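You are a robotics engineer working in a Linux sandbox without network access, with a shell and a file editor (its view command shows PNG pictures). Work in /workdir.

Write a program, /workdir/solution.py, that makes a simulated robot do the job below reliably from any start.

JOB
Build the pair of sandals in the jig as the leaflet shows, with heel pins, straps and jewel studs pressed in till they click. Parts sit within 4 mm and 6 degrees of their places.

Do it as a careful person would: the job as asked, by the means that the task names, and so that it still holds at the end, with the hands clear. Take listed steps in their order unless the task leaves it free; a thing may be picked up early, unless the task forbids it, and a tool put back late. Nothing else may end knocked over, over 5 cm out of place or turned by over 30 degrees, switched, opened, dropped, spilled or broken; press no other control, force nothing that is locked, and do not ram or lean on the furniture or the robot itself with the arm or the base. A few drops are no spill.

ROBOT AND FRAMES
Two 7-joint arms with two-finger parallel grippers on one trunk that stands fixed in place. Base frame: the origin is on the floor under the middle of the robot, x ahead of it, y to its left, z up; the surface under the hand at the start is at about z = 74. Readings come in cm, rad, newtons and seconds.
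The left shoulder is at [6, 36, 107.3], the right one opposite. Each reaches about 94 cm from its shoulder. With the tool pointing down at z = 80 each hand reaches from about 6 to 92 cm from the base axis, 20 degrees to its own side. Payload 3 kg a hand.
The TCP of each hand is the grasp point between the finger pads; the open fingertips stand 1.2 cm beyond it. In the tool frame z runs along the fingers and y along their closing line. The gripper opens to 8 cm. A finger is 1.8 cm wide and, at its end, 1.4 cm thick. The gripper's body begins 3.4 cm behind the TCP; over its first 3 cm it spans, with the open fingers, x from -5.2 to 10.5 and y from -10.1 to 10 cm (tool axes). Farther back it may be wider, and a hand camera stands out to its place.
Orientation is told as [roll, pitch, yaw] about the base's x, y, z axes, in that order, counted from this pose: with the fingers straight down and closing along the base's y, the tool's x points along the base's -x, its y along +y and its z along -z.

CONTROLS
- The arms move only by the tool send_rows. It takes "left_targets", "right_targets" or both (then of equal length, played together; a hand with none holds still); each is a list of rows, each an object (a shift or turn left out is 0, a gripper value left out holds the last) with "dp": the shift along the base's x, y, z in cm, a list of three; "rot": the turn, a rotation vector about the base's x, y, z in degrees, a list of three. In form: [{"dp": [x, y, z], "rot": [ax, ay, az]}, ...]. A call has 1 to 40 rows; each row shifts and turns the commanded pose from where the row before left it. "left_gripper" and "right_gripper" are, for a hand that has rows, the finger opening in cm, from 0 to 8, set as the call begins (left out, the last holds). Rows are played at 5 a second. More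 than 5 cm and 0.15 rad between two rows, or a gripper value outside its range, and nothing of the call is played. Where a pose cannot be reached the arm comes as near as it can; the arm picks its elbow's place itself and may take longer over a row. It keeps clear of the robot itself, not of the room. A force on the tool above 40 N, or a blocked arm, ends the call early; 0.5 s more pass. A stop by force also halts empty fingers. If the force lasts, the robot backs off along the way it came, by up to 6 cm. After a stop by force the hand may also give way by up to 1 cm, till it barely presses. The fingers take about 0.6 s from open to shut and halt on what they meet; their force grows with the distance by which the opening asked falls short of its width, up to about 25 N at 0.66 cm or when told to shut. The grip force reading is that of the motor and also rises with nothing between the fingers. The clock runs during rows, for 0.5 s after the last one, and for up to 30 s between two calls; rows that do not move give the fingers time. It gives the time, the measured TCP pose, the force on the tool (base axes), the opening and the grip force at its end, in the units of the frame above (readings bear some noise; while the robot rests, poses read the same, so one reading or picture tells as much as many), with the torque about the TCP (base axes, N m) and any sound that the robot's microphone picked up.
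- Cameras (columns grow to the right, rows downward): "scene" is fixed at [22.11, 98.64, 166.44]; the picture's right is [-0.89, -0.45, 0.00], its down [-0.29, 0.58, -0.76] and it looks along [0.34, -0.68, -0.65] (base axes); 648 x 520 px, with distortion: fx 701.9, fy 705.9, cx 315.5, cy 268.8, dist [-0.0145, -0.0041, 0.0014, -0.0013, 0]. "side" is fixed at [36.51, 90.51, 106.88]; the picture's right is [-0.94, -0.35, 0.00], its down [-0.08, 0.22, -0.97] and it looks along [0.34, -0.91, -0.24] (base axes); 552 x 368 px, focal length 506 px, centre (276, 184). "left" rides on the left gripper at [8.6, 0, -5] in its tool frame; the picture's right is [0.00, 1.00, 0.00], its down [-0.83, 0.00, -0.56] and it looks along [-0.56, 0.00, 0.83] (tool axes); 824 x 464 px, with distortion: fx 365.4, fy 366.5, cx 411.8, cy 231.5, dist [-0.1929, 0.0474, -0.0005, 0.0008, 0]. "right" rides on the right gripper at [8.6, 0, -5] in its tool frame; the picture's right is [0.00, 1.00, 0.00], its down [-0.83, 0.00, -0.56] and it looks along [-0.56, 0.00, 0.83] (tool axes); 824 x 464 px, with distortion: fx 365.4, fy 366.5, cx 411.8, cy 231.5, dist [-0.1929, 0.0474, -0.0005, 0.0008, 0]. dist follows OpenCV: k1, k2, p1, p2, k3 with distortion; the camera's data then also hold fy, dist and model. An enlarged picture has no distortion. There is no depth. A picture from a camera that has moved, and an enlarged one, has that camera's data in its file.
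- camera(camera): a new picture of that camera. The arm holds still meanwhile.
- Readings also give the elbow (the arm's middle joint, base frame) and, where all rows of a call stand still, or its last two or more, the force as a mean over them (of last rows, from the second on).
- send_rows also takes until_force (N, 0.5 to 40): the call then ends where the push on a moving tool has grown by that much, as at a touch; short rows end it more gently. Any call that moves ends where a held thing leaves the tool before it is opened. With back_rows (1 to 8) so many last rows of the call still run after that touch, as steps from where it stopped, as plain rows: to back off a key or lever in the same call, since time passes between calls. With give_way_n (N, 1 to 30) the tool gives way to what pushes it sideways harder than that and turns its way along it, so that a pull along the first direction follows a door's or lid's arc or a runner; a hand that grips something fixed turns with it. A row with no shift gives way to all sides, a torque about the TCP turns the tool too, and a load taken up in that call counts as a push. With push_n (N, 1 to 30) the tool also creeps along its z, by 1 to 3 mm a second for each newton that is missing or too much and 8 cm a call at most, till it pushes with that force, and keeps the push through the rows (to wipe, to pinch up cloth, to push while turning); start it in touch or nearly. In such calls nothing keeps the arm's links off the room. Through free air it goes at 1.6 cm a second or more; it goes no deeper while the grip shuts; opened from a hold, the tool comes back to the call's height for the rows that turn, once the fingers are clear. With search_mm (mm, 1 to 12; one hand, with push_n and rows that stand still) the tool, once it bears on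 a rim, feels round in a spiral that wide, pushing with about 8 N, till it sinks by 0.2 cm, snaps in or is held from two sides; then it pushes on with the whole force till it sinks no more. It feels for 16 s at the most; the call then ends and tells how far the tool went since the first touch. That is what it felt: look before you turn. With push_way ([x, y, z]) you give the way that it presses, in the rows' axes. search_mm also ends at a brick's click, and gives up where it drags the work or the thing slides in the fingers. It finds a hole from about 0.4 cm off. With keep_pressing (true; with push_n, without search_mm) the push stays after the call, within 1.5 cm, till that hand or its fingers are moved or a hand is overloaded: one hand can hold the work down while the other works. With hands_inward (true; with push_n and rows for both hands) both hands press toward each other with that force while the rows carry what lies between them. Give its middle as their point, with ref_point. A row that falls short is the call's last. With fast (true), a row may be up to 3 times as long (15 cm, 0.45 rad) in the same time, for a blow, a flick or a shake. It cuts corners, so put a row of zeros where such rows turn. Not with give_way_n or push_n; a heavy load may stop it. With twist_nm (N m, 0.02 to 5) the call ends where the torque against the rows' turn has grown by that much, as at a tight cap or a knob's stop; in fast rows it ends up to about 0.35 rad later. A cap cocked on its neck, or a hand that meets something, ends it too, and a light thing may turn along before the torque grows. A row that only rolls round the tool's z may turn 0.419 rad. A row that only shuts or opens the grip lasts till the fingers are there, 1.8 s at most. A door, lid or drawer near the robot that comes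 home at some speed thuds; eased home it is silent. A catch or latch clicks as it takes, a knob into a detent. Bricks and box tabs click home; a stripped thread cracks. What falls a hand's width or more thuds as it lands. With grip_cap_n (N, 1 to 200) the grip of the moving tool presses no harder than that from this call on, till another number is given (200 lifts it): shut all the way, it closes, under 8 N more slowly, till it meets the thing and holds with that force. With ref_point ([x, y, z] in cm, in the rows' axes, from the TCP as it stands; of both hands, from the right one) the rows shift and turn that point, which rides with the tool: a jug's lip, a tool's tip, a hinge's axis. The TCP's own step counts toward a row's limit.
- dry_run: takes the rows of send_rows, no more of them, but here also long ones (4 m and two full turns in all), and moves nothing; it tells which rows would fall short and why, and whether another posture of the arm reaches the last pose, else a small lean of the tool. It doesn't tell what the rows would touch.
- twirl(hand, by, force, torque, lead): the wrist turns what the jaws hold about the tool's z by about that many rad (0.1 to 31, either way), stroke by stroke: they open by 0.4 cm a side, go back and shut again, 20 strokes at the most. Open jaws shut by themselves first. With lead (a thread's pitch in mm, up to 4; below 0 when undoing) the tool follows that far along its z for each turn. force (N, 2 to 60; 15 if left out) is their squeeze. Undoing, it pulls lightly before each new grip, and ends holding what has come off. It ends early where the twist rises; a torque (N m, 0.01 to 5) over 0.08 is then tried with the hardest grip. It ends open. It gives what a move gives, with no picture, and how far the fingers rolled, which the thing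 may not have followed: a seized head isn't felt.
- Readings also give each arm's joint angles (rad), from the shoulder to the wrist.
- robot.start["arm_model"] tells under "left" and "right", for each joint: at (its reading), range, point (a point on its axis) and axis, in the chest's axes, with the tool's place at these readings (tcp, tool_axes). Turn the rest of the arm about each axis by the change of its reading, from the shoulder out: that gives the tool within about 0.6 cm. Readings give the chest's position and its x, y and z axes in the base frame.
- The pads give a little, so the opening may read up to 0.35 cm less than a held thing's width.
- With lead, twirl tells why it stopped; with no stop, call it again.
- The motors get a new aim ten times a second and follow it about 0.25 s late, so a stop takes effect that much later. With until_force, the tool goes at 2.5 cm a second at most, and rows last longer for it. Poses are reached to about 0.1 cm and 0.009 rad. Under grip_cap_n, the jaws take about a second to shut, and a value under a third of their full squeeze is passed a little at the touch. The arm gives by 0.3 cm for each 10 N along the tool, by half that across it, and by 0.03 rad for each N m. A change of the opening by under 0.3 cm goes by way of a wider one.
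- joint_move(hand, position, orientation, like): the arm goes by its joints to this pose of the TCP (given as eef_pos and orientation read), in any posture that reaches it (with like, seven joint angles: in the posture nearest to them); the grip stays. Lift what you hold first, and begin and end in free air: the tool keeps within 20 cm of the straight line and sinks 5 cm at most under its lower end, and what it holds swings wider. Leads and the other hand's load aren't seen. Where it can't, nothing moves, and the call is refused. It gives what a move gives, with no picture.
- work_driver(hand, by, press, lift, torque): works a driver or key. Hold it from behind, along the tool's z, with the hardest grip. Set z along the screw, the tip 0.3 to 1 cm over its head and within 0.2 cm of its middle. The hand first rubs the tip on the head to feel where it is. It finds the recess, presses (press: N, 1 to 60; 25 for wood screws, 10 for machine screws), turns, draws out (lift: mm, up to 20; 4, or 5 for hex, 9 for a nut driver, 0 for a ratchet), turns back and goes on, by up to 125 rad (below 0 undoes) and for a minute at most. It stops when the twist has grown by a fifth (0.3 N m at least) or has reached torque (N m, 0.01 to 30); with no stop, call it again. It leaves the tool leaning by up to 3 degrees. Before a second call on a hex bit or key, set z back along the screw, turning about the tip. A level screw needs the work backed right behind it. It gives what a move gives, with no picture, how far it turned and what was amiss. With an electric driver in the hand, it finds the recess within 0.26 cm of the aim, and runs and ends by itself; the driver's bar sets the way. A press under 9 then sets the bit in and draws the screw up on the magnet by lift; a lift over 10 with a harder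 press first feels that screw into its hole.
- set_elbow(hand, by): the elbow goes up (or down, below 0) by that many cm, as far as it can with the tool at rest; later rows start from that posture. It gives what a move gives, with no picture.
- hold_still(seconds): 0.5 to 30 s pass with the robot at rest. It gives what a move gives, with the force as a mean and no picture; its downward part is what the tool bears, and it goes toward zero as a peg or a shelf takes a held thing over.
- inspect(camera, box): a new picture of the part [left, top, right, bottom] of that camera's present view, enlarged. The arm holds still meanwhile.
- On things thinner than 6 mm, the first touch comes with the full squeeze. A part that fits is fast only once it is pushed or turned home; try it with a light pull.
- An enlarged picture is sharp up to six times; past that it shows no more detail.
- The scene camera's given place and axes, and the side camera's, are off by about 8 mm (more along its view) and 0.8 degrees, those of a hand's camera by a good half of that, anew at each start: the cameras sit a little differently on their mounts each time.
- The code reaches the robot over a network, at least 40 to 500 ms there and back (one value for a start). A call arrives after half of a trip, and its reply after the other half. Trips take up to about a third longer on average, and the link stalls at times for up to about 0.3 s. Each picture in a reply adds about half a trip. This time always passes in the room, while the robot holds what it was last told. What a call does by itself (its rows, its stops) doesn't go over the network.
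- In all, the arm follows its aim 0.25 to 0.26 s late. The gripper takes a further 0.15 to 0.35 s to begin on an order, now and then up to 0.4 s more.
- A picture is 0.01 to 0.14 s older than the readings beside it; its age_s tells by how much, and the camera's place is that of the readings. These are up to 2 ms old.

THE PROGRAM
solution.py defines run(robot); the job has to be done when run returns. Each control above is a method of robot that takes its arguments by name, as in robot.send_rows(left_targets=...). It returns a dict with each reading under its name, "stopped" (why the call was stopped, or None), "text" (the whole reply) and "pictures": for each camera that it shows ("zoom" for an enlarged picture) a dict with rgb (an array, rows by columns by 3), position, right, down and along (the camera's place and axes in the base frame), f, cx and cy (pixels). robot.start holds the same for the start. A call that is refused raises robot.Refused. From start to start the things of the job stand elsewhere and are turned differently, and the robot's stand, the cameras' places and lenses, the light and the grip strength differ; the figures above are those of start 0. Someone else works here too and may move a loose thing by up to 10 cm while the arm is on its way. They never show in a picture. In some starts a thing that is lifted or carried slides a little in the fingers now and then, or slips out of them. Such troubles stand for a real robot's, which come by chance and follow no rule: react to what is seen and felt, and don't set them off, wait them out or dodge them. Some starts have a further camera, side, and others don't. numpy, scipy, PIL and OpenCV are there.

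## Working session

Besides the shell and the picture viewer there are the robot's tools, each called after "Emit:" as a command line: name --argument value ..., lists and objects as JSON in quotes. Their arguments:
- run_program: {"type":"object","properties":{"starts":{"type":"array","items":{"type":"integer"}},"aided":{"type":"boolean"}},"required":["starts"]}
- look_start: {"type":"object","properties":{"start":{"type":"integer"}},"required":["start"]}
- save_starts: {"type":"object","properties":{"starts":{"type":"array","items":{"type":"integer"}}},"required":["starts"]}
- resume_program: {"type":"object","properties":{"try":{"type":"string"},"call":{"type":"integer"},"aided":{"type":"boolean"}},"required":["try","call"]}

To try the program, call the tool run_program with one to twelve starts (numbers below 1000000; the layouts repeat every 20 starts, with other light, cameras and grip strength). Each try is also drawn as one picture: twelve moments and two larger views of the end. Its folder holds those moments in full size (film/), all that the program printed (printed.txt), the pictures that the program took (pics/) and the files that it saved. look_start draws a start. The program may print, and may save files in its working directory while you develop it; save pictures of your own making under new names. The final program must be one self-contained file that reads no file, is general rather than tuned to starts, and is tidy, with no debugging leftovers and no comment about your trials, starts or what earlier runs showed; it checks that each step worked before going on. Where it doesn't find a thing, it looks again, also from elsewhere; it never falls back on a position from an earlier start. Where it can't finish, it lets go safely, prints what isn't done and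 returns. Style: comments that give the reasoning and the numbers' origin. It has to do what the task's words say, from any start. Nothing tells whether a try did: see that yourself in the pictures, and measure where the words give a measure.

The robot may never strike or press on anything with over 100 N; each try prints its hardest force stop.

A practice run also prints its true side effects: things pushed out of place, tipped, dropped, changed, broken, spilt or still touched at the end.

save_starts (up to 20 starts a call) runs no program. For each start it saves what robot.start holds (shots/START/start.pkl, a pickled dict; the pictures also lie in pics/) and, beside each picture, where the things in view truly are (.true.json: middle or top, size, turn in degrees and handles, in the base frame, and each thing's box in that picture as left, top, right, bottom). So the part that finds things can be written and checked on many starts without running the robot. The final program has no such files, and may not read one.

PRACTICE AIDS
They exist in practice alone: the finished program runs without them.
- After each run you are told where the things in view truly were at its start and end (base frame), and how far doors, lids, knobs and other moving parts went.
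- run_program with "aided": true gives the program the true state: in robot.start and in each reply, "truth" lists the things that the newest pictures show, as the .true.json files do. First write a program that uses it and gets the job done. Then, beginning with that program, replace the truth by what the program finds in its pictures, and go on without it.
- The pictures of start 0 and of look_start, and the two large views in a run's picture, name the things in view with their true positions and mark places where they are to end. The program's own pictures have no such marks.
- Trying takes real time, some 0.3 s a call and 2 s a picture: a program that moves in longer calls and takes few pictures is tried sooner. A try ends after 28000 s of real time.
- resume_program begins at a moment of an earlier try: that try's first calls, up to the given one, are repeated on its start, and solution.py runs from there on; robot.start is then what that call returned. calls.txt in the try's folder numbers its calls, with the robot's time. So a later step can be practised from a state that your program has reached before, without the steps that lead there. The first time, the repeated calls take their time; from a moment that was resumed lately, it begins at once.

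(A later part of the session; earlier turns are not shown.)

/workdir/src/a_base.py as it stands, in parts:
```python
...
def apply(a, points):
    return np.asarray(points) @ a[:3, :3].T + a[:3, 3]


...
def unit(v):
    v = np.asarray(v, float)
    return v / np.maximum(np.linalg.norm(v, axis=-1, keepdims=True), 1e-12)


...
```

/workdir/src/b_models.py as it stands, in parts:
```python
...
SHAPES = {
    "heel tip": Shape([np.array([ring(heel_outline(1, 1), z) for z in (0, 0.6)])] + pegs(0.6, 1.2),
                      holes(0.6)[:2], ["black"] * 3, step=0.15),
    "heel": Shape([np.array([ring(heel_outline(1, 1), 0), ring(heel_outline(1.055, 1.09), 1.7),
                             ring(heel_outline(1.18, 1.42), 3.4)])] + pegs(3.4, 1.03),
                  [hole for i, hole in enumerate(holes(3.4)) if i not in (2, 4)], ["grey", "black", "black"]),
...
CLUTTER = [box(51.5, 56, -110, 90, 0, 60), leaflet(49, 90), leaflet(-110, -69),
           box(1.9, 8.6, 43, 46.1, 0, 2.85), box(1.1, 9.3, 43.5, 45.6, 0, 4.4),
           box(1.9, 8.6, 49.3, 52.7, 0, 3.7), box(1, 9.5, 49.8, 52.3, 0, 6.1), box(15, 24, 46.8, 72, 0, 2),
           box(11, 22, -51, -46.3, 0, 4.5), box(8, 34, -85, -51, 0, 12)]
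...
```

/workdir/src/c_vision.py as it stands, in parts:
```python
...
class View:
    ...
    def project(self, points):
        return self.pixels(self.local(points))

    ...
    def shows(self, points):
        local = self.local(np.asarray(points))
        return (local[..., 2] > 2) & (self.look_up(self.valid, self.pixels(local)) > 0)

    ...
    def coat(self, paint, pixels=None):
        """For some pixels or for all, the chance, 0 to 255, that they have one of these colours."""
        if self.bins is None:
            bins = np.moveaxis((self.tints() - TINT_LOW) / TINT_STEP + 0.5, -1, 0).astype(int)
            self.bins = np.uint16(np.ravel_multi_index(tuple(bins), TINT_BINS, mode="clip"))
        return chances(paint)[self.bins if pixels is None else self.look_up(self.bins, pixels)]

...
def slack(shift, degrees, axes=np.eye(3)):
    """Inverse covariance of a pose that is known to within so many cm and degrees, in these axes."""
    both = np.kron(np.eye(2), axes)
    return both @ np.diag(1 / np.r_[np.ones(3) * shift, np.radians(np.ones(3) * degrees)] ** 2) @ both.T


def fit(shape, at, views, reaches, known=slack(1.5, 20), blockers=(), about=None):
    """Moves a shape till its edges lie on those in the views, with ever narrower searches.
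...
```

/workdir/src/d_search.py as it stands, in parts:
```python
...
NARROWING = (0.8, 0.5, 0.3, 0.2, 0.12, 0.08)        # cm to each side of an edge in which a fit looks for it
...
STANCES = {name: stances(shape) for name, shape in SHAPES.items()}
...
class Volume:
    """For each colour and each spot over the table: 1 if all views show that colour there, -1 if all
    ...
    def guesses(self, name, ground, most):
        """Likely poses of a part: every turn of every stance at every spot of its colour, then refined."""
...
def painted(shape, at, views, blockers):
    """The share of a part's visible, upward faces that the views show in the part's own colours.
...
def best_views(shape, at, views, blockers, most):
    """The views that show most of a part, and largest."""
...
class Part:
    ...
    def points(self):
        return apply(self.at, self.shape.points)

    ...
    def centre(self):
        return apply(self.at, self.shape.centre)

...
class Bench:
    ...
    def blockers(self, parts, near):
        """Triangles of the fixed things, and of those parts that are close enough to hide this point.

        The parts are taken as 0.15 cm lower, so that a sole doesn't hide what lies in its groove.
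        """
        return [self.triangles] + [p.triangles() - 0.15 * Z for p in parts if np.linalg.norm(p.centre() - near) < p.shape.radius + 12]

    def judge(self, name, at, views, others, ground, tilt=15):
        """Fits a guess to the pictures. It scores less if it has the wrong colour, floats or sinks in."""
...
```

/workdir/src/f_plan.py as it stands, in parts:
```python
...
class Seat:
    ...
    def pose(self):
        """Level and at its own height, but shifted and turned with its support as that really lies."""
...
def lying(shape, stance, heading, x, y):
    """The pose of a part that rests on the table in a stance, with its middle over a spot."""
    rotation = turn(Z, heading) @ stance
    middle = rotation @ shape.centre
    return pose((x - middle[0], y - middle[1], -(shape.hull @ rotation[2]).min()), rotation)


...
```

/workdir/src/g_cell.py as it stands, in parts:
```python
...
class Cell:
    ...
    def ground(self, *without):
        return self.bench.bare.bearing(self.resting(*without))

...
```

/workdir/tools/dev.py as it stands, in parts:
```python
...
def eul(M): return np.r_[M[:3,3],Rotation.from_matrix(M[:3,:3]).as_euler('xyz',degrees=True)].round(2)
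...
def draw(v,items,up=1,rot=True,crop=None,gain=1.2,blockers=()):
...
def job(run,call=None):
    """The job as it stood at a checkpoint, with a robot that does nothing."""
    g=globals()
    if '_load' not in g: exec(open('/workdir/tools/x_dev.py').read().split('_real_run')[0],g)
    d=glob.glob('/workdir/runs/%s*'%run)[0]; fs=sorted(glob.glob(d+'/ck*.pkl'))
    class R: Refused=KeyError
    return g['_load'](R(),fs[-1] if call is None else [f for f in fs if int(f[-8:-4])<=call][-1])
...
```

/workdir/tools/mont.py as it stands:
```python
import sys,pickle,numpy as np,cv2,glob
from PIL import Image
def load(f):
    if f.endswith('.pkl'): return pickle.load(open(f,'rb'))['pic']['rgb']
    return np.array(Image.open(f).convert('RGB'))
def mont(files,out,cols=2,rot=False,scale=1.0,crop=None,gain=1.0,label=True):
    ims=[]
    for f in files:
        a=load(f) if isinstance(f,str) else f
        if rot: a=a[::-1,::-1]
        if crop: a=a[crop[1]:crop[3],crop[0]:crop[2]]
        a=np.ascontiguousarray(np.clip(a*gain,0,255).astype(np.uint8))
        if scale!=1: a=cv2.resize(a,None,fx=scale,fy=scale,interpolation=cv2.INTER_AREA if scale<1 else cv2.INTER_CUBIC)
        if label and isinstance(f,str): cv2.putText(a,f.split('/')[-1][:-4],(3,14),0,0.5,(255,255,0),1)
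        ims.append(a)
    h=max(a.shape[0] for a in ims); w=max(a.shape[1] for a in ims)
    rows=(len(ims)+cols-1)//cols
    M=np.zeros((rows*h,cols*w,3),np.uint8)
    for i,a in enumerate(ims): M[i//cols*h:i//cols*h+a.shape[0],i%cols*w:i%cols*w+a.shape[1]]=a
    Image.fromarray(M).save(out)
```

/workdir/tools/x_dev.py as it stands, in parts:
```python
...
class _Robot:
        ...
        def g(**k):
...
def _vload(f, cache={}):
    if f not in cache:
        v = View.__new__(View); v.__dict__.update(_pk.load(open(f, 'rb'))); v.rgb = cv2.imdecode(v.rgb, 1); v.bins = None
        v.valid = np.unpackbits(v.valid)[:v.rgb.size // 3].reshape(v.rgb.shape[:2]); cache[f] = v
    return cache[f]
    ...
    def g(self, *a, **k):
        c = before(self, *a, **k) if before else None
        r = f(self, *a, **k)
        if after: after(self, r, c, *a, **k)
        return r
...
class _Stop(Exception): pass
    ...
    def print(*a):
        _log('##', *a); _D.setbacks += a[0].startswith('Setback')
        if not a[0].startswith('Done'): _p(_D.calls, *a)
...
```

View /workdir/view/a.png

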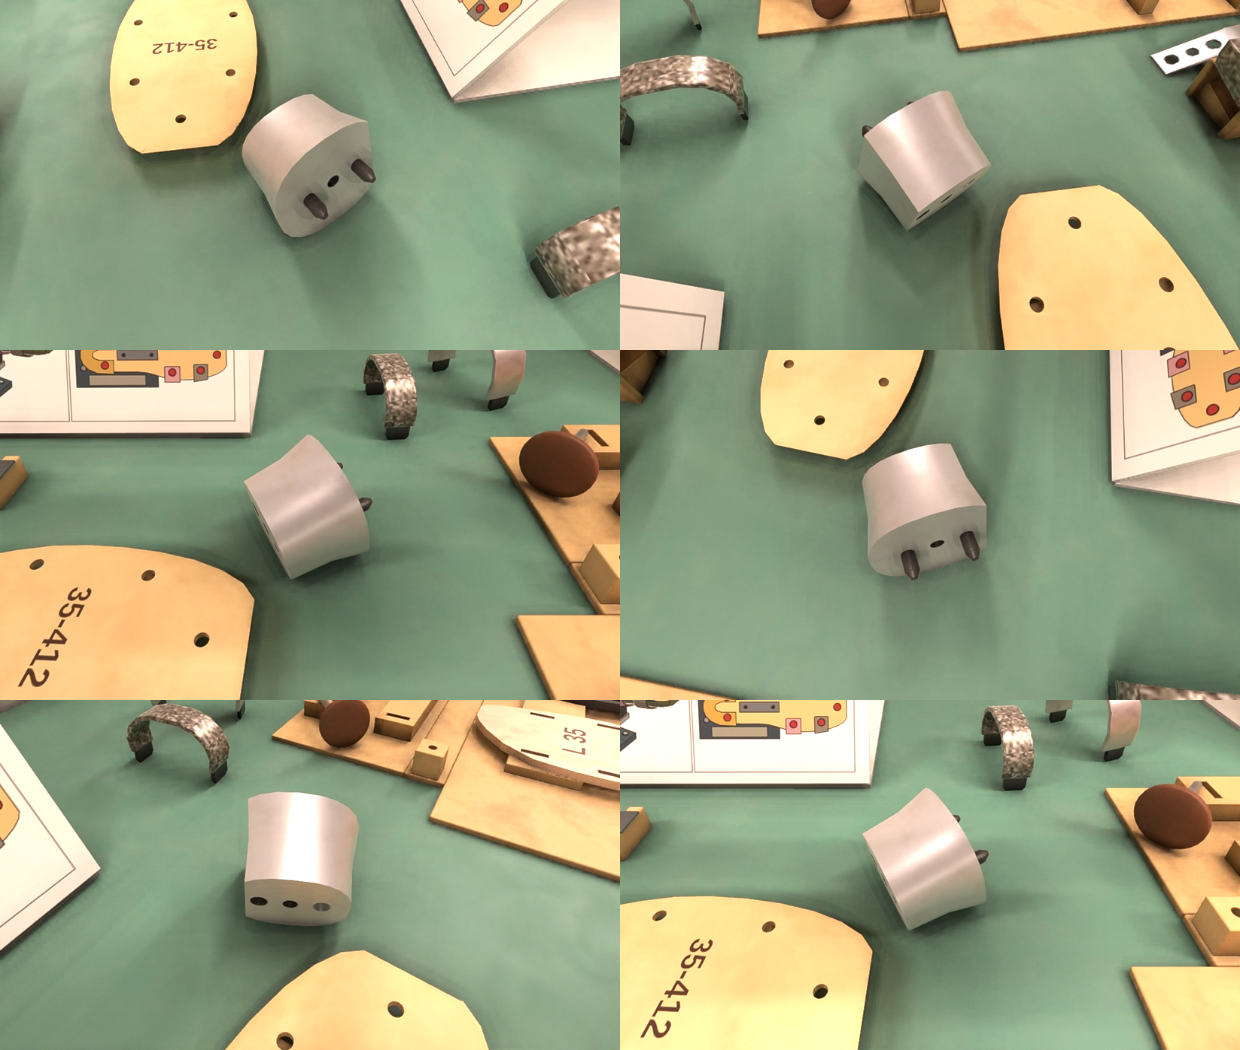

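```bash
cd /workdir/tools; export OMP_NUM_THREADS=1 PYTHONPATH=$PYTHONPATH:/workdir/tools; cat > t11.py <<'E'
from dev import *
import dev
j=job('032_start148',360)
for n in SHAPES: print(n,[(-s[2]).round(2).tolist() for s in STANCES[n]])
V=[dev._vload('/workdir/runs/032_start148/v%03d.pkl'%n) for n in (94,95,96)]
sh=SHAPES['heel']; g=j.ground(); B=j.bench
t=time.time(); R=[]
for k,s in enumerate(STANCES['heel']):
  for h in range(0,360,30):
    p=B.judge('heel',lying(sh,s,h,23.6,45.5),V,B.parts,g); R.append((round(p.score,2),k,h,eul(p.at),p.centre()))
print(time.time()-t,len(R))
for r in sorted(R,key=lambda r:-r[0])[:8]: print(r)
vol=Volume(V,(15.23,37.4),(31.85,54),B,B.parts)
for at in vol.guesses('heel',g,13): print(eul(at),apply(at,sh.centre),(-at[2,:3]).round(2),'%.2f'%B.judge('heel',at,V,B.parts,g).score)
E
python t11.py
```

```text
heel tip [[-0.0, -0.0, -1.0], [0.0, 0.57, 0.82], [-0.0, -0.57, 0.82], [-0.77, -0.0, 0.64], [-0.08, 1.0, -0.0], [-0.08, -1.0, -0.0], [0.97, -0.0, 0.23], [-1.0, 0.0, -0.0]]
heel [[-0.0, -0.0, -1.0], [1.0, -0.0, -0.09], [-0.08, -0.97, -0.22], [-0.08, 0.97, -0.22], [-0.0, -0.38, 0.92], [0.0, 0.38, 0.92], [-0.99, -0.0, -0.12], [-0.71, -0.68, -0.18], [-0.71, 0.68, -0.18], [-0.59, -0.0, 0.81], [0.6, -0.19, 0.78]]
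left sole [[-0.0, -0.0, -1.0], [0.22, -0.0, 0.97], [-0.3, 0.0, -0.95], [0.12, 0.82, 0.55], [0.12, -0.82, 0.56], [0.01, 0.96, 0.28], [0.01, -0.96, 0.28], [-0.23, -0.86, -0.46], [-0.09, 1.0, 0.01], [-0.09, -1.0, -0.0], [-0.18, 0.95, -0.25]]
right sole [[-0.0, -0.0, -1.0], [0.22, -0.0, 0.97], [-0.3, -0.0, -0.95], [0.12, -0.82, 0.55], [0.12, 0.82, 0.56], [0.01, -0.96, 0.28], [0.01, 0.96, 0.28], [-0.23, 0.86, -0.46], [-0.09, -1.0, 0.01], [-0.09, 1.0, -0.0], [-0.18, -0.95, -0.25]]
shank [[-0.0, -0.0, -1.0], [0.53, -0.0, 0.85], [0.23, -0.0, 0.97], [-0.0, -1.0, -0.0], [0.0, 1.0, -0.0], [-0.3, -0.0, -0.95]]
left footbed [[-0.0, -0.0, -1.0], [0.22, -0.0, 0.97], [-0.3, 0.0, -0.95], [0.12, 0.82, 0.55], [0.12, -0.82, 0.56], [0.01, 0.96, 0.28], [-0.23, -0.86, -0.46], [0.01, -0.96, 0.28], [-0.09, 1.0, 0.01], [-0.09, -1.0, -0.0], [-0.18, 0.95, -0.25]]
right footbed [[-0.0, -0.0, -1.0], [0.22, -0.0, 0.97], [-0.3, -0.0, -0.95], [0.12, -0.82, 0.55], [0.12, 0.82, 0.56], [0.01, -0.96, 0.28], [-0.23, 0.86, -0.46], [0.01, 0.96, 0.28], [-0.09, -1.0, 0.01], [-0.09, 1.0, -0.0], [-0.18, -0.95, -0.25]]
pin [[-0.0, -0.0, -1.0], [0.0, -0.0, 1.0], [0.95, -0.0, -0.32]]
tall strap [[-0.0, -0.0, -1.0], [-1.0, 0.0, -0.0], [0.0, -0.0, 1.0]]
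low strap [[-0.0, -0.0, -1.0], [-1.0, 0.0, -0.0], [0.0, -0.0, 1.0]]
stud [[-0.0, -0.0, -1.0], [0.0, -0.0, 1.0], [0.67, -0.0, 0.74], [0.57, -0.0, -0.82], [1.0, -0.0, -0.02]]
5.017826557159424 132
(np.float64(0.39), 2, 30, array([23.07, 47.48,  1.83, 77.52, -3.94, 25.31]), array([23.65, 45.36,  2.28]))
(np.float64(0.36), 7, 60, array([23.05, 47.47,  1.83, 77.3 , -5.49, 25.93]), array([23.63, 45.35,  2.29]))
(np.float64(0.3), 2, 60, array([ 23.04,  47.47,   1.86,  76.77, -12.86,  28.21]), array([23.66, 45.35,  2.27]))
(np.float64(0.25), 3, 210, array([  22.96,   47.43,    1.84,  -77.42,    4.72, -153.52]), array([24.2 , 45.63,  2.35]))
(np.float64(0.24), 8, 60, array([ 25.36,  46.01,   2.36, -79.21, -56.01,  98.49]), array([23.28, 45.15,  2.3 ]))
(np.float64(0.24), 10, 120, array([  24.35,   43.98,    3.53,  150.9 ,   47.89, -103.63]), array([23.7 , 45.86,  2.49]))
(np.float64(0.23), 9, 300, array([  24.28,   44.13,    3.78, -178.74,  -54.89,  112.03]), array([23.63, 45.6 ,  2.21]))
(np.float64(0.23), 10, 150, array([ 24.35,  43.96,   3.51, 155.35,  50.83, -96.87]), array([23.65, 45.84,  2.52]))
[  24.53   43.72    3.24 -121.06  -15.12   21.79] [23.78 45.46  2.05] [-0.26  0.83  0.5 ] 0.21
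[ 23.33  47.19   1.69 -39.96 -63.14 155.09] [24.25 45.19  2.14] [-0.89  0.29 -0.35] 0.17
[ 23.15  47.45   1.55  39.47  75.11 -26.95] [23.91 45.49  2.33] [ 0.97 -0.16 -0.2 ] 0.17
[  23.35   47.35    1.73  -61.7   -40.65 -178.24] [24.36 45.43  2.29] [-0.65  0.67 -0.36] 0.15
[ 22.55  46.4    0.06 -12.16 -19.2  169.83] [23.5  45.76  1.99] [-0.33  0.2  -0.92] 0.09
[ 22.49  45.46   3.7  151.06 -40.75  55.91] [23.94 45.68  2.  ] [-0.65 -0.37  0.66] 0.11
[ 25.32  46.17   1.88 -81.67   0.24  88.6 ] [23.12 45.88  2.2 ] [ 0.    0.99 -0.14] 0.12
[  23.93   46.66    4.01 -150.75   -7.15  161.87] [23.69 45.6   2.05] [-0.12  0.48  0.87] 0.09
[ 25.84  46.65   2.77 145.89  55.81  -8.08] [23.97 45.66  2.03] [ 0.83 -0.32  0.47] 0.09
[ 24.84  44.36   3.1  139.12 -60.56 165.32] [23.97 46.09  1.96] [-0.87 -0.32  0.37] 0.10
[ 23.92  46.09  -0.12  11.36   7.04 -57.84] [23.51 45.93  2.08] [ 0.12 -0.2  -0.97] 0.11
[  23.3    47.03    1.39  -66.32   12.06 -153.36] [24.35 45.29  2.34] [ 0.21  0.9  -0.39] 0.25
[ 24.33  46.58   4.02 164.6   14.71  15.85] [23.64 45.78  2.04] [ 0.25 -0.26  0.93] 0.13
```

```bash
cd /workdir/tools; export OMP_NUM_THREADS=1 PYTHONPATH=$PYTHONPATH:/workdir/tools; cat > t11.py <<'E'
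from dev import *
import dev
j=job('032_start148',360)
V=[dev._vload('/workdir/runs/032_start148/v%03d.pkl'%n) for n in (94,95,96)]
sh=SHAPES['heel']; g=j.ground(); B=j.bench
p=B.judge('heel',lying(sh,STANCES['heel'][2],30,23.6,45.5),V,B.parts,g)
bl=B.blockers(B.parts,p.centre())
for i in range(3):
    at,e,v=fit(sh,p.at,V,NARROWING,slack(0.6,(15,15,15)),bl); p.at=at
    print(eul(at),e,v,painted(sh,at,V,bl),[painted(sh,at,[x],bl) for x in V],(p.points()[:,2]-g.at(p.points(),.3)).min(),(B.solid.at(p.points(),-.5)-p.points()[:,2]).max(),len(best_views(sh,at,V,bl,4)))
ims=[draw(v,[(sh,at)],up=2,crop=(450,450),gain=1.1) for v in V]
co=[cv2.resize(np.dstack([v.coat(('grey',))]*3)[::-1,::-1],(450,253)) for v in V]
cv2.imwrite('/workdir/view/a.png',np.vstack([np.hstack(ims),np.hstack(co)])[...,::-1])
for v in V:
    px=v.project(apply(at,np.array([[0,1.9,1.7],[0,2.2,2.6]]))).round().astype(int); c=v.rgb[px[:,1],px[:,0]].astype(float); print(c,np.log(c[:,:2]/c[:,1:]),v.cast)
E
python t11.py; sed -n 1,175p ../src/c_vision.py
```

```text
[23.07 47.48  1.83 77.52 -3.94 25.31] 0.7814313155919628 0.9894508402298928 0.9143902852724664 [np.float64(0.8337976494075947), np.float64(0.9473098566495263), np.float64(0.9536944595321226)] -1.9221157357513743 1.642924814897841 3
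[23.07 47.48  1.83 77.51 -3.94 25.31] 0.7814025416059301 0.9894508402298928 0.914366639529468 [np.float64(0.8337286287166721), np.float64(0.9473041301296378), np.float64(0.9536938322561224)] -1.9222996480732795 1.643106133354971 3
[23.07 47.48  1.83 77.52 -3.94 25.3 ] 0.7814084609730921 0.9894508402298928 0.9143881349420624 [np.float64(0.8337923713883459), np.float64(0.9473081342664041), np.float64(0.9536946481787616)] -1.9222539323967598 1.643055595009324 3
[[191. 164. 149.]
 [188. 163. 147.]] [[0.15 0.1 ]
 [0.14 0.1 ]] [0.08 0.   0.17]
[[160. 138. 127.]
 [164. 143. 133.]] [[0.15 0.08]
 [0.14 0.07]] [0.08 0.   0.17]
[[164. 141. 128.]
 [168. 146. 134.]] [[0.15 0.1 ]
 [0.14 0.09]] [0.08 0.   0.17]


# ---------------------------------------------------------------- pictures

TINT_LOW, TINT_STEP, TINT_BINS = np.float32([-0.7, -0.5, 2.6]), np.float32([0.021, 0.024, 0.2]), (64, 64, 16)


@functools.lru_cache(None)
def chances(paint):
    """For each bin of tints the chance, 0 to 255, that it is one of these colours."""
    tints = np.indices(TINT_BINS, np.float32).reshape(3, -1).T * TINT_STEP + TINT_LOW
    odds = {name: np.exp(-0.5 * (((tints - mean) / spread) ** 2).sum(axis=1)) / np.prod(spread)
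            for name, (mean, spread) in COLOURS.items()}
    return np.uint8(255 * sum(odds[name] for name in paint) / (sum(odds.values()) + 2))     # 2: a floor for other colours


class View:
    """A pinhole picture and where it was taken from."""

    def __init__(self, picture, hand=None, mount=np.eye(4), cast=np.zeros(3)):
        self.hand, self.cast = hand, cast
        self.f, self.cx, self.cy = picture["f"], picture["cx"], picture["cy"]
        self.rgb = picture["rgb"]
        self.valid = np.ones(self.rgb.shape[:2], np.uint8)
        if "dist" in picture:
            self.straighten(picture)
        u, _, vt = np.linalg.svd(np.array([picture["right"], picture["down"], picture["along"]]).T)
        self.told = pose(picture["position"], u @ vt)
        self.pose = self.told @ mount
        self.screens = np.zeros((0, 3, 3))      # triangles, in the camera's frame, that block its sight
        self.levels, self.bins, self.votes = {}, None, None

    def straighten(self, picture):
        """Takes the lens's distortion out; the picture grows so as to keep its corners."""
        height, width = self.rgb.shape[:2]
        size = (int(width * 1.25), int(height * 1.2))
        old = np.array([[self.f, 0, self.cx], [0, picture["fy"], self.cy], [0, 0, 1]])
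        self.cx, self.cy = size[0] / 2, size[1] / 2
        new = np.array([[self.f, 0, self.cx], [0, self.f, self.cy], [0, 0, 1]])
        maps = cv2.initUndistortRectifyMap(old, np.array(picture["dist"]), None, new, size, cv2.CV_32FC1)
        self.rgb = cv2.remap(self.rgb, *maps, cv2.INTER_CUBIC, borderMode=cv2.BORDER_REPLICATE)
        self.valid = cv2.erode(cv2.remap(self.valid, *maps, cv2.INTER_NEAREST), np.ones((5, 5)))

    def local(self, points):
        return (points - self.pose[:3, 3]) @ self.pose[:3, :3]

    def pixels(self, local):
        return local[..., :2] / np.maximum(local[..., 2:], 0.5) * self.f + [self.cx, self.cy]

    def project(self, points):
        return self.pixels(self.local(points))

    def rays(self, pixels):
        pixels = np.asarray(pixels, float)
        flat = (pixels - [self.cx, self.cy]) / self.f
        return unit(np.concatenate([flat, np.ones_like(flat[..., :1])], axis=-1) @ self.pose[:3, :3].T)

    def look_up(self, image, pixels):
        """Values of a one-channel image of this picture's size at these pixels; 0 outside it."""
        column, row = np.rint(pixels[..., 0]).astype(int), np.rint(pixels[..., 1]).astype(int)
        inside = (column >= 0) & (column < image.shape[1]) & (row >= 0) & (row < image.shape[0])
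        return np.where(inside, image[row * inside, column * inside], 0)

    def shows(self, points):
        local = self.local(np.asarray(points))
        return (local[..., 2] > 2) & (self.look_up(self.valid, self.pixels(local)) > 0)

    def tints(self):
        """Each pixel's two colour ratios and brightness, with the camera's cast taken out."""
        r, g, b = np.log(cv2.GaussianBlur(self.rgb, (0, 0), 0.8) + np.float32(8)).transpose(2, 0, 1)
        return np.stack([r - g, g - b, (r + g + b) / 3], axis=-1) - np.float32(self.cast)

    def off_colour(self):
        """By how much the wood and the green table differ from their usual tints."""
        some = self.tints()[::4, ::4][self.valid[::4, ::4] > 0]
        off = np.vstack([some - COLOURS[name][0] for name in ("wood", "green")] + [np.zeros(3)])
        return np.median(off[(np.abs(off[:, :2]) < 0.12).all(axis=1)], axis=0)

    def coat(self, paint, pixels=None):
        """For some pixels or for all, the chance, 0 to 255, that they have one of these colours."""
        if self.bins is None:
            bins = np.moveaxis((self.tints() - TINT_LOW) / TINT_STEP + 0.5, -1, 0).astype(int)
            self.bins = np.uint16(np.ravel_multi_index(tuple(bins), TINT_BINS, mode="clip"))
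        return chances(paint)[self.bins if pixels is None else self.look_up(self.bins, pixels)]

    def steps(self, scale, within):
        """For each pixel, 0 to 1, whether a sharp step in colour lies near. scale is in pixels to a cm."""
        blur = max(0.6, 0.04 * scale)
        colours = np.log(cv2.GaussianBlur(self.rgb, (0, 0), blur) + np.float32(20))
        slope = np.hypot(cv2.Sobel(colours, -1, 1, 0), cv2.Sobel(colours, -1, 0, 1)).max(axis=2) * blur
        size = int(within * scale / 2) * 2 + 1
        return cv2.dilate(np.clip(slope / 0.25 - 0.5, 0, 1), np.ones((size, size)))

    def cover(self, groups, margin):
        """The pixels in or near the convex outline of one of these groups of points."""
        mask = np.zeros_like(self.valid)
        for points in groups:
            outline = cv2.convexHull(np.rint(self.project(points)).astype(np.int32))
            if self.local(points)[:, 2].min() > 0.5:
                cv2.polylines(cv2.fillConvexPoly(mask, outline, 1), [outline], True, 1, margin)
        return mask > 0

    def profiles(self, pixels, step):
        """Log colour at these pixels, smoothed to suit samples that lie step pixels apart.

        The logarithm gives an edge on a black part about the weight of one on a white part.
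        """
        level = int(np.clip(np.floor(np.log2(max(step, 1)) + 0.3), 0, 4))
        if level not in self.levels:
            image = self.rgb
            for _ in range(level):
                image = cv2.pyrDown(image)
            self.levels[level] = image if level else cv2.GaussianBlur(image, (0, 0), 0.6)
        colours = cv2.remap(self.levels[level], np.float32(pixels / 2 ** level), None, cv2.INTER_LINEAR,
                            borderMode=cv2.BORDER_REPLICATE)
        return np.log(colours + np.float32(20))

    def depths(self, triangles):
        """Depth of the nearest of these triangles and the screens, for every third pixel."""
        nearness = np.full(self.valid[::3, ::3].shape, 1e-3, np.float32)
        corners = np.concatenate([self.local(triangles), self.screens])
        rows, columns = np.indices(nearness.shape, np.float32) * 3
        for triangle in corners[(corners[..., 2].max(axis=1) > 1) & (np.linalg.det(corners) < -1e-6)]:
            outline = []        # what lies more than 1 cm before the camera
            for a, b in zip(triangle, np.roll(triangle, -1, axis=0)):
                outline += [a] * bool(a[2] > 1)
                if (a[2] > 1) != (b[2] > 1):
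                    outline.append(a + (b - a) * (1 - a[2]) / (b[2] - a[2]))
            spots = np.rint(self.pixels(np.array(outline)) / 3).astype(np.int32)
            low, high = np.maximum(spots.min(axis=0), 0), np.maximum(spots.max(axis=0) + 1, 0)
            window = np.s_[low[1]:high[1], low[0]:high[0]]
            if nearness[window].size:
                inside = cv2.fillConvexPoly(np.zeros(nearness[window].shape, np.uint8), spots - low, 1)
                a, b, c = np.linalg.solve(triangle, np.ones(3))
                plane = (a * (columns[window] - self.cx) + b * (rows[window] - self.cy)) / self.f + c
                nearness[window] = np.maximum(nearness[window], np.minimum(plane, 1 / max(triangle[:, 2].min(), 1)) * inside)
        return 1 / nearness

    def hides(self, points, triangles):
        """Which of the points lie behind one of the triangles or of this view's screens."""
        local = self.local(points)
        corners = np.concatenate([self.local(triangles), self.screens])
        corners = corners[(corners[..., 2].max(axis=1) > 1) & (np.linalg.det(corners) < -1e-9)]
        flat, spots = corners[..., :2] / np.maximum(corners[..., 2:], 1e-3), local[:, :2] / local[:, 2:]
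        low, high = flat.min(axis=1), flat.max(axis=1)
        near = (high > spots.min(axis=0)).all(axis=1) & (low < spots.max(axis=0)).all(axis=1)
        corners, low, high = corners[near], low[near], high[near]
        i, j = np.nonzero((spots[:, :1] > low[:, 0]) & (spots[:, :1] < high[:, 0])
                          & (spots[:, 1:] > low[:, 1]) & (spots[:, 1:] < high[:, 1]))
        # The point as a mix of the three corners: all shares positive and over 1 in sum is behind.
        shares = np.einsum("nk,nkc->nc", local[i], np.linalg.inv(corners)[j])
        behind = (shares.min(axis=1) > 0) & (shares.sum(axis=1) > 1 + 0.05 / local[i, 2])
        return np.bincount(i[behind], minlength=len(points)) > 0


class Edges:
    """The edge samples of a shape that one view should show, and where it does show them."""

    def __init__(self, view, shape, at, blockers=(), most=320):
        self.view, self.shape = view, shape
        sight = apply(inverse(at), view.pose[:3, 3]) - shape.edge
        front1, front2 = dots(sight, shape.normal1) > 0, dots(sight, shape.normal2) > 0
        wanted = (front1 != front2) | (front1 & shape.sharp)
        wanted &= np.abs(dots(unit(sight), shape.tangent)) < 0.93
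        index = np.nonzero(wanted & view.shows(apply(at, shape.edge)))[0]
        self.wanted = shape.length[wanted].sum()
        if len(index):
            lift = np.where(shape.mark[index], 0.25, 0.03)      # a hole's rim may lie down in a groove
            proud = shape.edge[index] + lift[:, None] * unit(shape.normal1[index] + shape.normal2[index])
            index = index[~view.hides(apply(at, proud), np.concatenate([apply(at, shape.triangles), *blockers]))]
        self.seen = shape.length[index].sum()
        self.index = index[::max(1, int(np.ceil(len(index) / most)))]
        self.contour = (front1 != front2)[self.index]
        self.outline = self.contour | shape.mark[self.index]
        # Across a contour, the way out of the shape lies between its two faces' normals.
```

View /workdir/view/a.png

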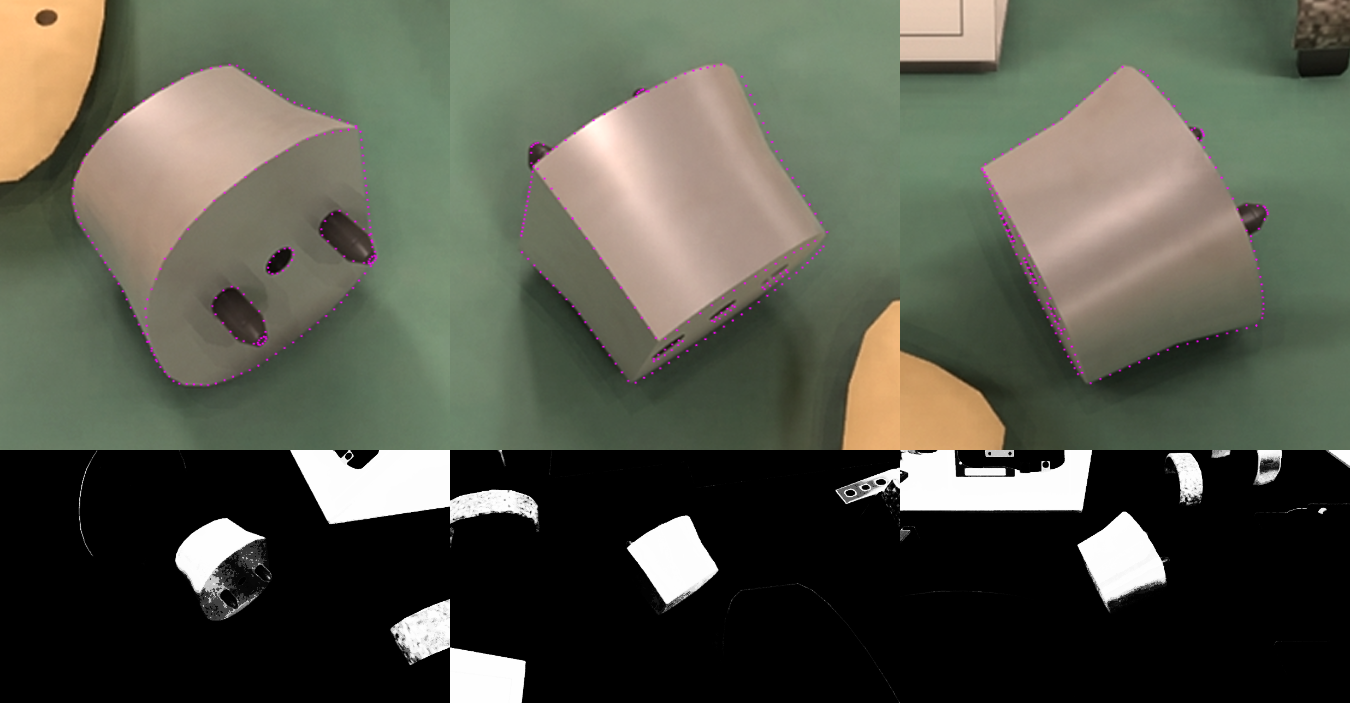

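```bash
cd /workdir/tools; export OMP_NUM_THREADS=1 PYTHONPATH=$PYTHONPATH:/workdir/tools; sed -n 110,175p ../src/b_models.py; cat > t12.py <<'E'
from dev import *
import dev
ims=[]
for run in ('032_start148','032_start141'):
    j=job(run,100)
    V=[dev._vload(f) for f in sorted(glob.glob('/workdir/runs/%s/v0[0-2]*.pkl'%run))[:22]]
    xr,yr,res=(-20,52),(30,72),.1
    x=np.arange(xr[1],xr[0],-res); y=np.arange(yr[1],yr[0],-res); XX,YY=np.meshgrid(x,y,indexing='ij'); P=np.stack([XX,YY,0*XX+.5],-1)
    best=np.full(XX.shape,-1.); im=np.zeros(XX.shape+(3,),np.uint8)
    for v in V:
        uv=v.project(P).astype(np.float32); d=unit(v.pose[:3,3]-P)[...,2]*v.shows(P)
        a=cv2.remap(v.rgb,uv[...,0],uv[...,1],cv2.INTER_LINEAR); m=d>best; im[m]=a[m]; best=np.maximum(best,d)
    for s in CLUTTER:
        for r in (s[0],s[-1]): cv2.polylines(im,[np.int32(np.c_[(yr[1]-r[:,1])/res,(xr[1]-r[:,0])/res])],True,(255,0,255),1)
    for t in range(-20,52,10): cv2.putText(im,str(t),(2,int((xr[1]-t)/res)),0,.4,(255,255,0),1)
    for t in range(30,72,10): cv2.putText(im,str(t),(int((yr[1]-t)/res),12),0,.4,(255,255,0),1)
    ims.append(im)
cv2.imwrite('/workdir/view/a.png',cv2.resize(np.hstack(ims),None,fx=1.4,fy=1.4)[...,::-1])
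E
python t12.py
```

```text
# ---------------------------------------------------------------- the bench
# The jig and the two racks that are fixed beside it. The origin is on the table, midway between the
# two heel nests; x runs toward the toes.

JIG_TOP = 0.8
NEST = 5.0      # y of the left nest
TABLE_EDGE = -20        # x of the table's front edge


def bench_solids():
    top = JIG_TOP
    rails = [box(-2.72, -2.39, NEST - 0.98, NEST + 0.98, top, top + 0.3),
             box(1.79, 2.12, NEST - 1.18, NEST + 1.18, top, top + 0.3)]
    rails += [box(-0.75, 0.75, y - 0.16, y + 0.16, top, top + 0.3) for y in (NEST - 2.06, NEST + 2.06)]
    stops = [lathe(x, y, [(0.3, top), (0.3, top + 0.62), (0.12, top + 0.88)], 8)
             for x, y in ((13, 9.3), (13, 0.7), (20.2, 3.5))]
    bolts = [lathe(x, 9.2, [(0.45, top), (0.45, top + 0.18)], 6) for x in (-2.6, 20)]
    boards = [box(-2.8, 19.97, 11.5, 37.8, 0, 0.4), box(20.03, 22.4, 11.5, 34.5, 0, 0.4),
              box(22.44, 31.68, 1.2, 34.5, 0, 0.4)]
    rests = [box(-2.4, 1.8, 12.5, 37.5, 0.4, 5), box(13.2, 17.2, 12.5, 31.5, 0.4, 1), box(7.2, 8.2, 34.6, 37, 0.4, 2.4)]
    holders = [box(20.4, 22, 32.8, 34.4, 0.4, 2), box(23.1, 25.7, 22.8, 30.8, 0.4, 1.6),
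               box(28.5, 31.1, 22.8, 30.8, 0.4, 1.6), box(26.2, 28.2, 17.4, 19.4, 0.4, 5.4)]
    return [solids + mirrored(solids) for solids in (rails + stops + bolts, boards, rests, holders)]


STEEL, BOARDS, RESTS, HOLDERS = bench_solids()
JIG, WOOD = [box(-3.55, 20.95, -10.16, 10.16, 0, JIG_TOP)], BOARDS + RESTS + HOLDERS
BENCH = Shape(JIG + STEEL + WOOD, colours=["wood"], step=0.4)
# The jig's lettering and the holders' tops with their holes: edges there aren't a part's.
MARKINGS = [ring(rectangle(12, 14, side * 2.2, side * 7.8), JIG_TOP) for side in (1, -1)] + [solid[1] for solid in HOLDERS]


def leaflet(y0, y1, spare=1.0):
    """The room taken by a leaflet that leans back on its stand, 29 cm high, with so many cm to spare at its foot."""
    return np.array([ring(rectangle(x, 52, y0, y1), z) for x, z in ((32.5 - spare, 0), (47.3, 29))])


LEAFLET = Shape([np.array([ring(rectangle(x, x + 0.1, -21, 21), z) for x, z in ((32.5, 0), (47.5, 29))]),
                 box(32.5, 52, -21, 21, 0, 0.1)], colours=["grey"] * 2, step=0.5)


# What stands round the racks and has to be left alone: the wall, the leaflets, the holders and the wooden sole
# of another kit on the left, and a heap of cloth on the right.
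CLUTTER = [box(51.5, 56, -110, 90, 0, 60), leaflet(49, 90), leaflet(-110, -69),
           box(1.9, 8.6, 43, 46.1, 0, 2.85), box(1.1, 9.3, 43.5, 45.6, 0, 4.4),
           box(1.9, 8.6, 49.3, 52.7, 0, 3.7), box(1, 9.5, 49.8, 52.3, 0, 6.1), box(15, 24, 46.8, 72, 0, 2),
           box(11, 22, -51, -46.3, 0, 4.5), box(8, 34, -85, -51, 0, 12)]


# ---------------------------------------------------------------- the hand (tool frame)

TOOL_DOWN = np.diag([-1.0, 1, -1])
CAMERA = pose((8.6, 0, -5), np.c_[Y, unit([-0.8265, 0, -0.5629]), unit([-0.5629, 0, 0.8265])])
FINGERTIP = 1.25


def finger_solids(opening):
    """Each finger as its pad, the plate behind the pad, and the slanting shaft."""
    profile = ((0.88, -0.5), (0.88, 0.98), (0.55, FINGERTIP))
    pad, backing = (np.array([ring(rectangle(-w, w, a, b), z) for w, z in profile]) for a, b in ((0, 0.9), (0.9, 1.4)))
    shaft = np.array([ring(rectangle(-w, w, a, b), z) for w, a, b, z in (
        (1.1, 1.1, 2.6, -3.4), (1.1, 1.71, 2.55, -2.4), (0.88, 0.82, 1.51, -0.5))])
    one = [s + [0, opening / 2, 0] for s in (pad, backing, shaft)]
    return one + mirrored(one)
```

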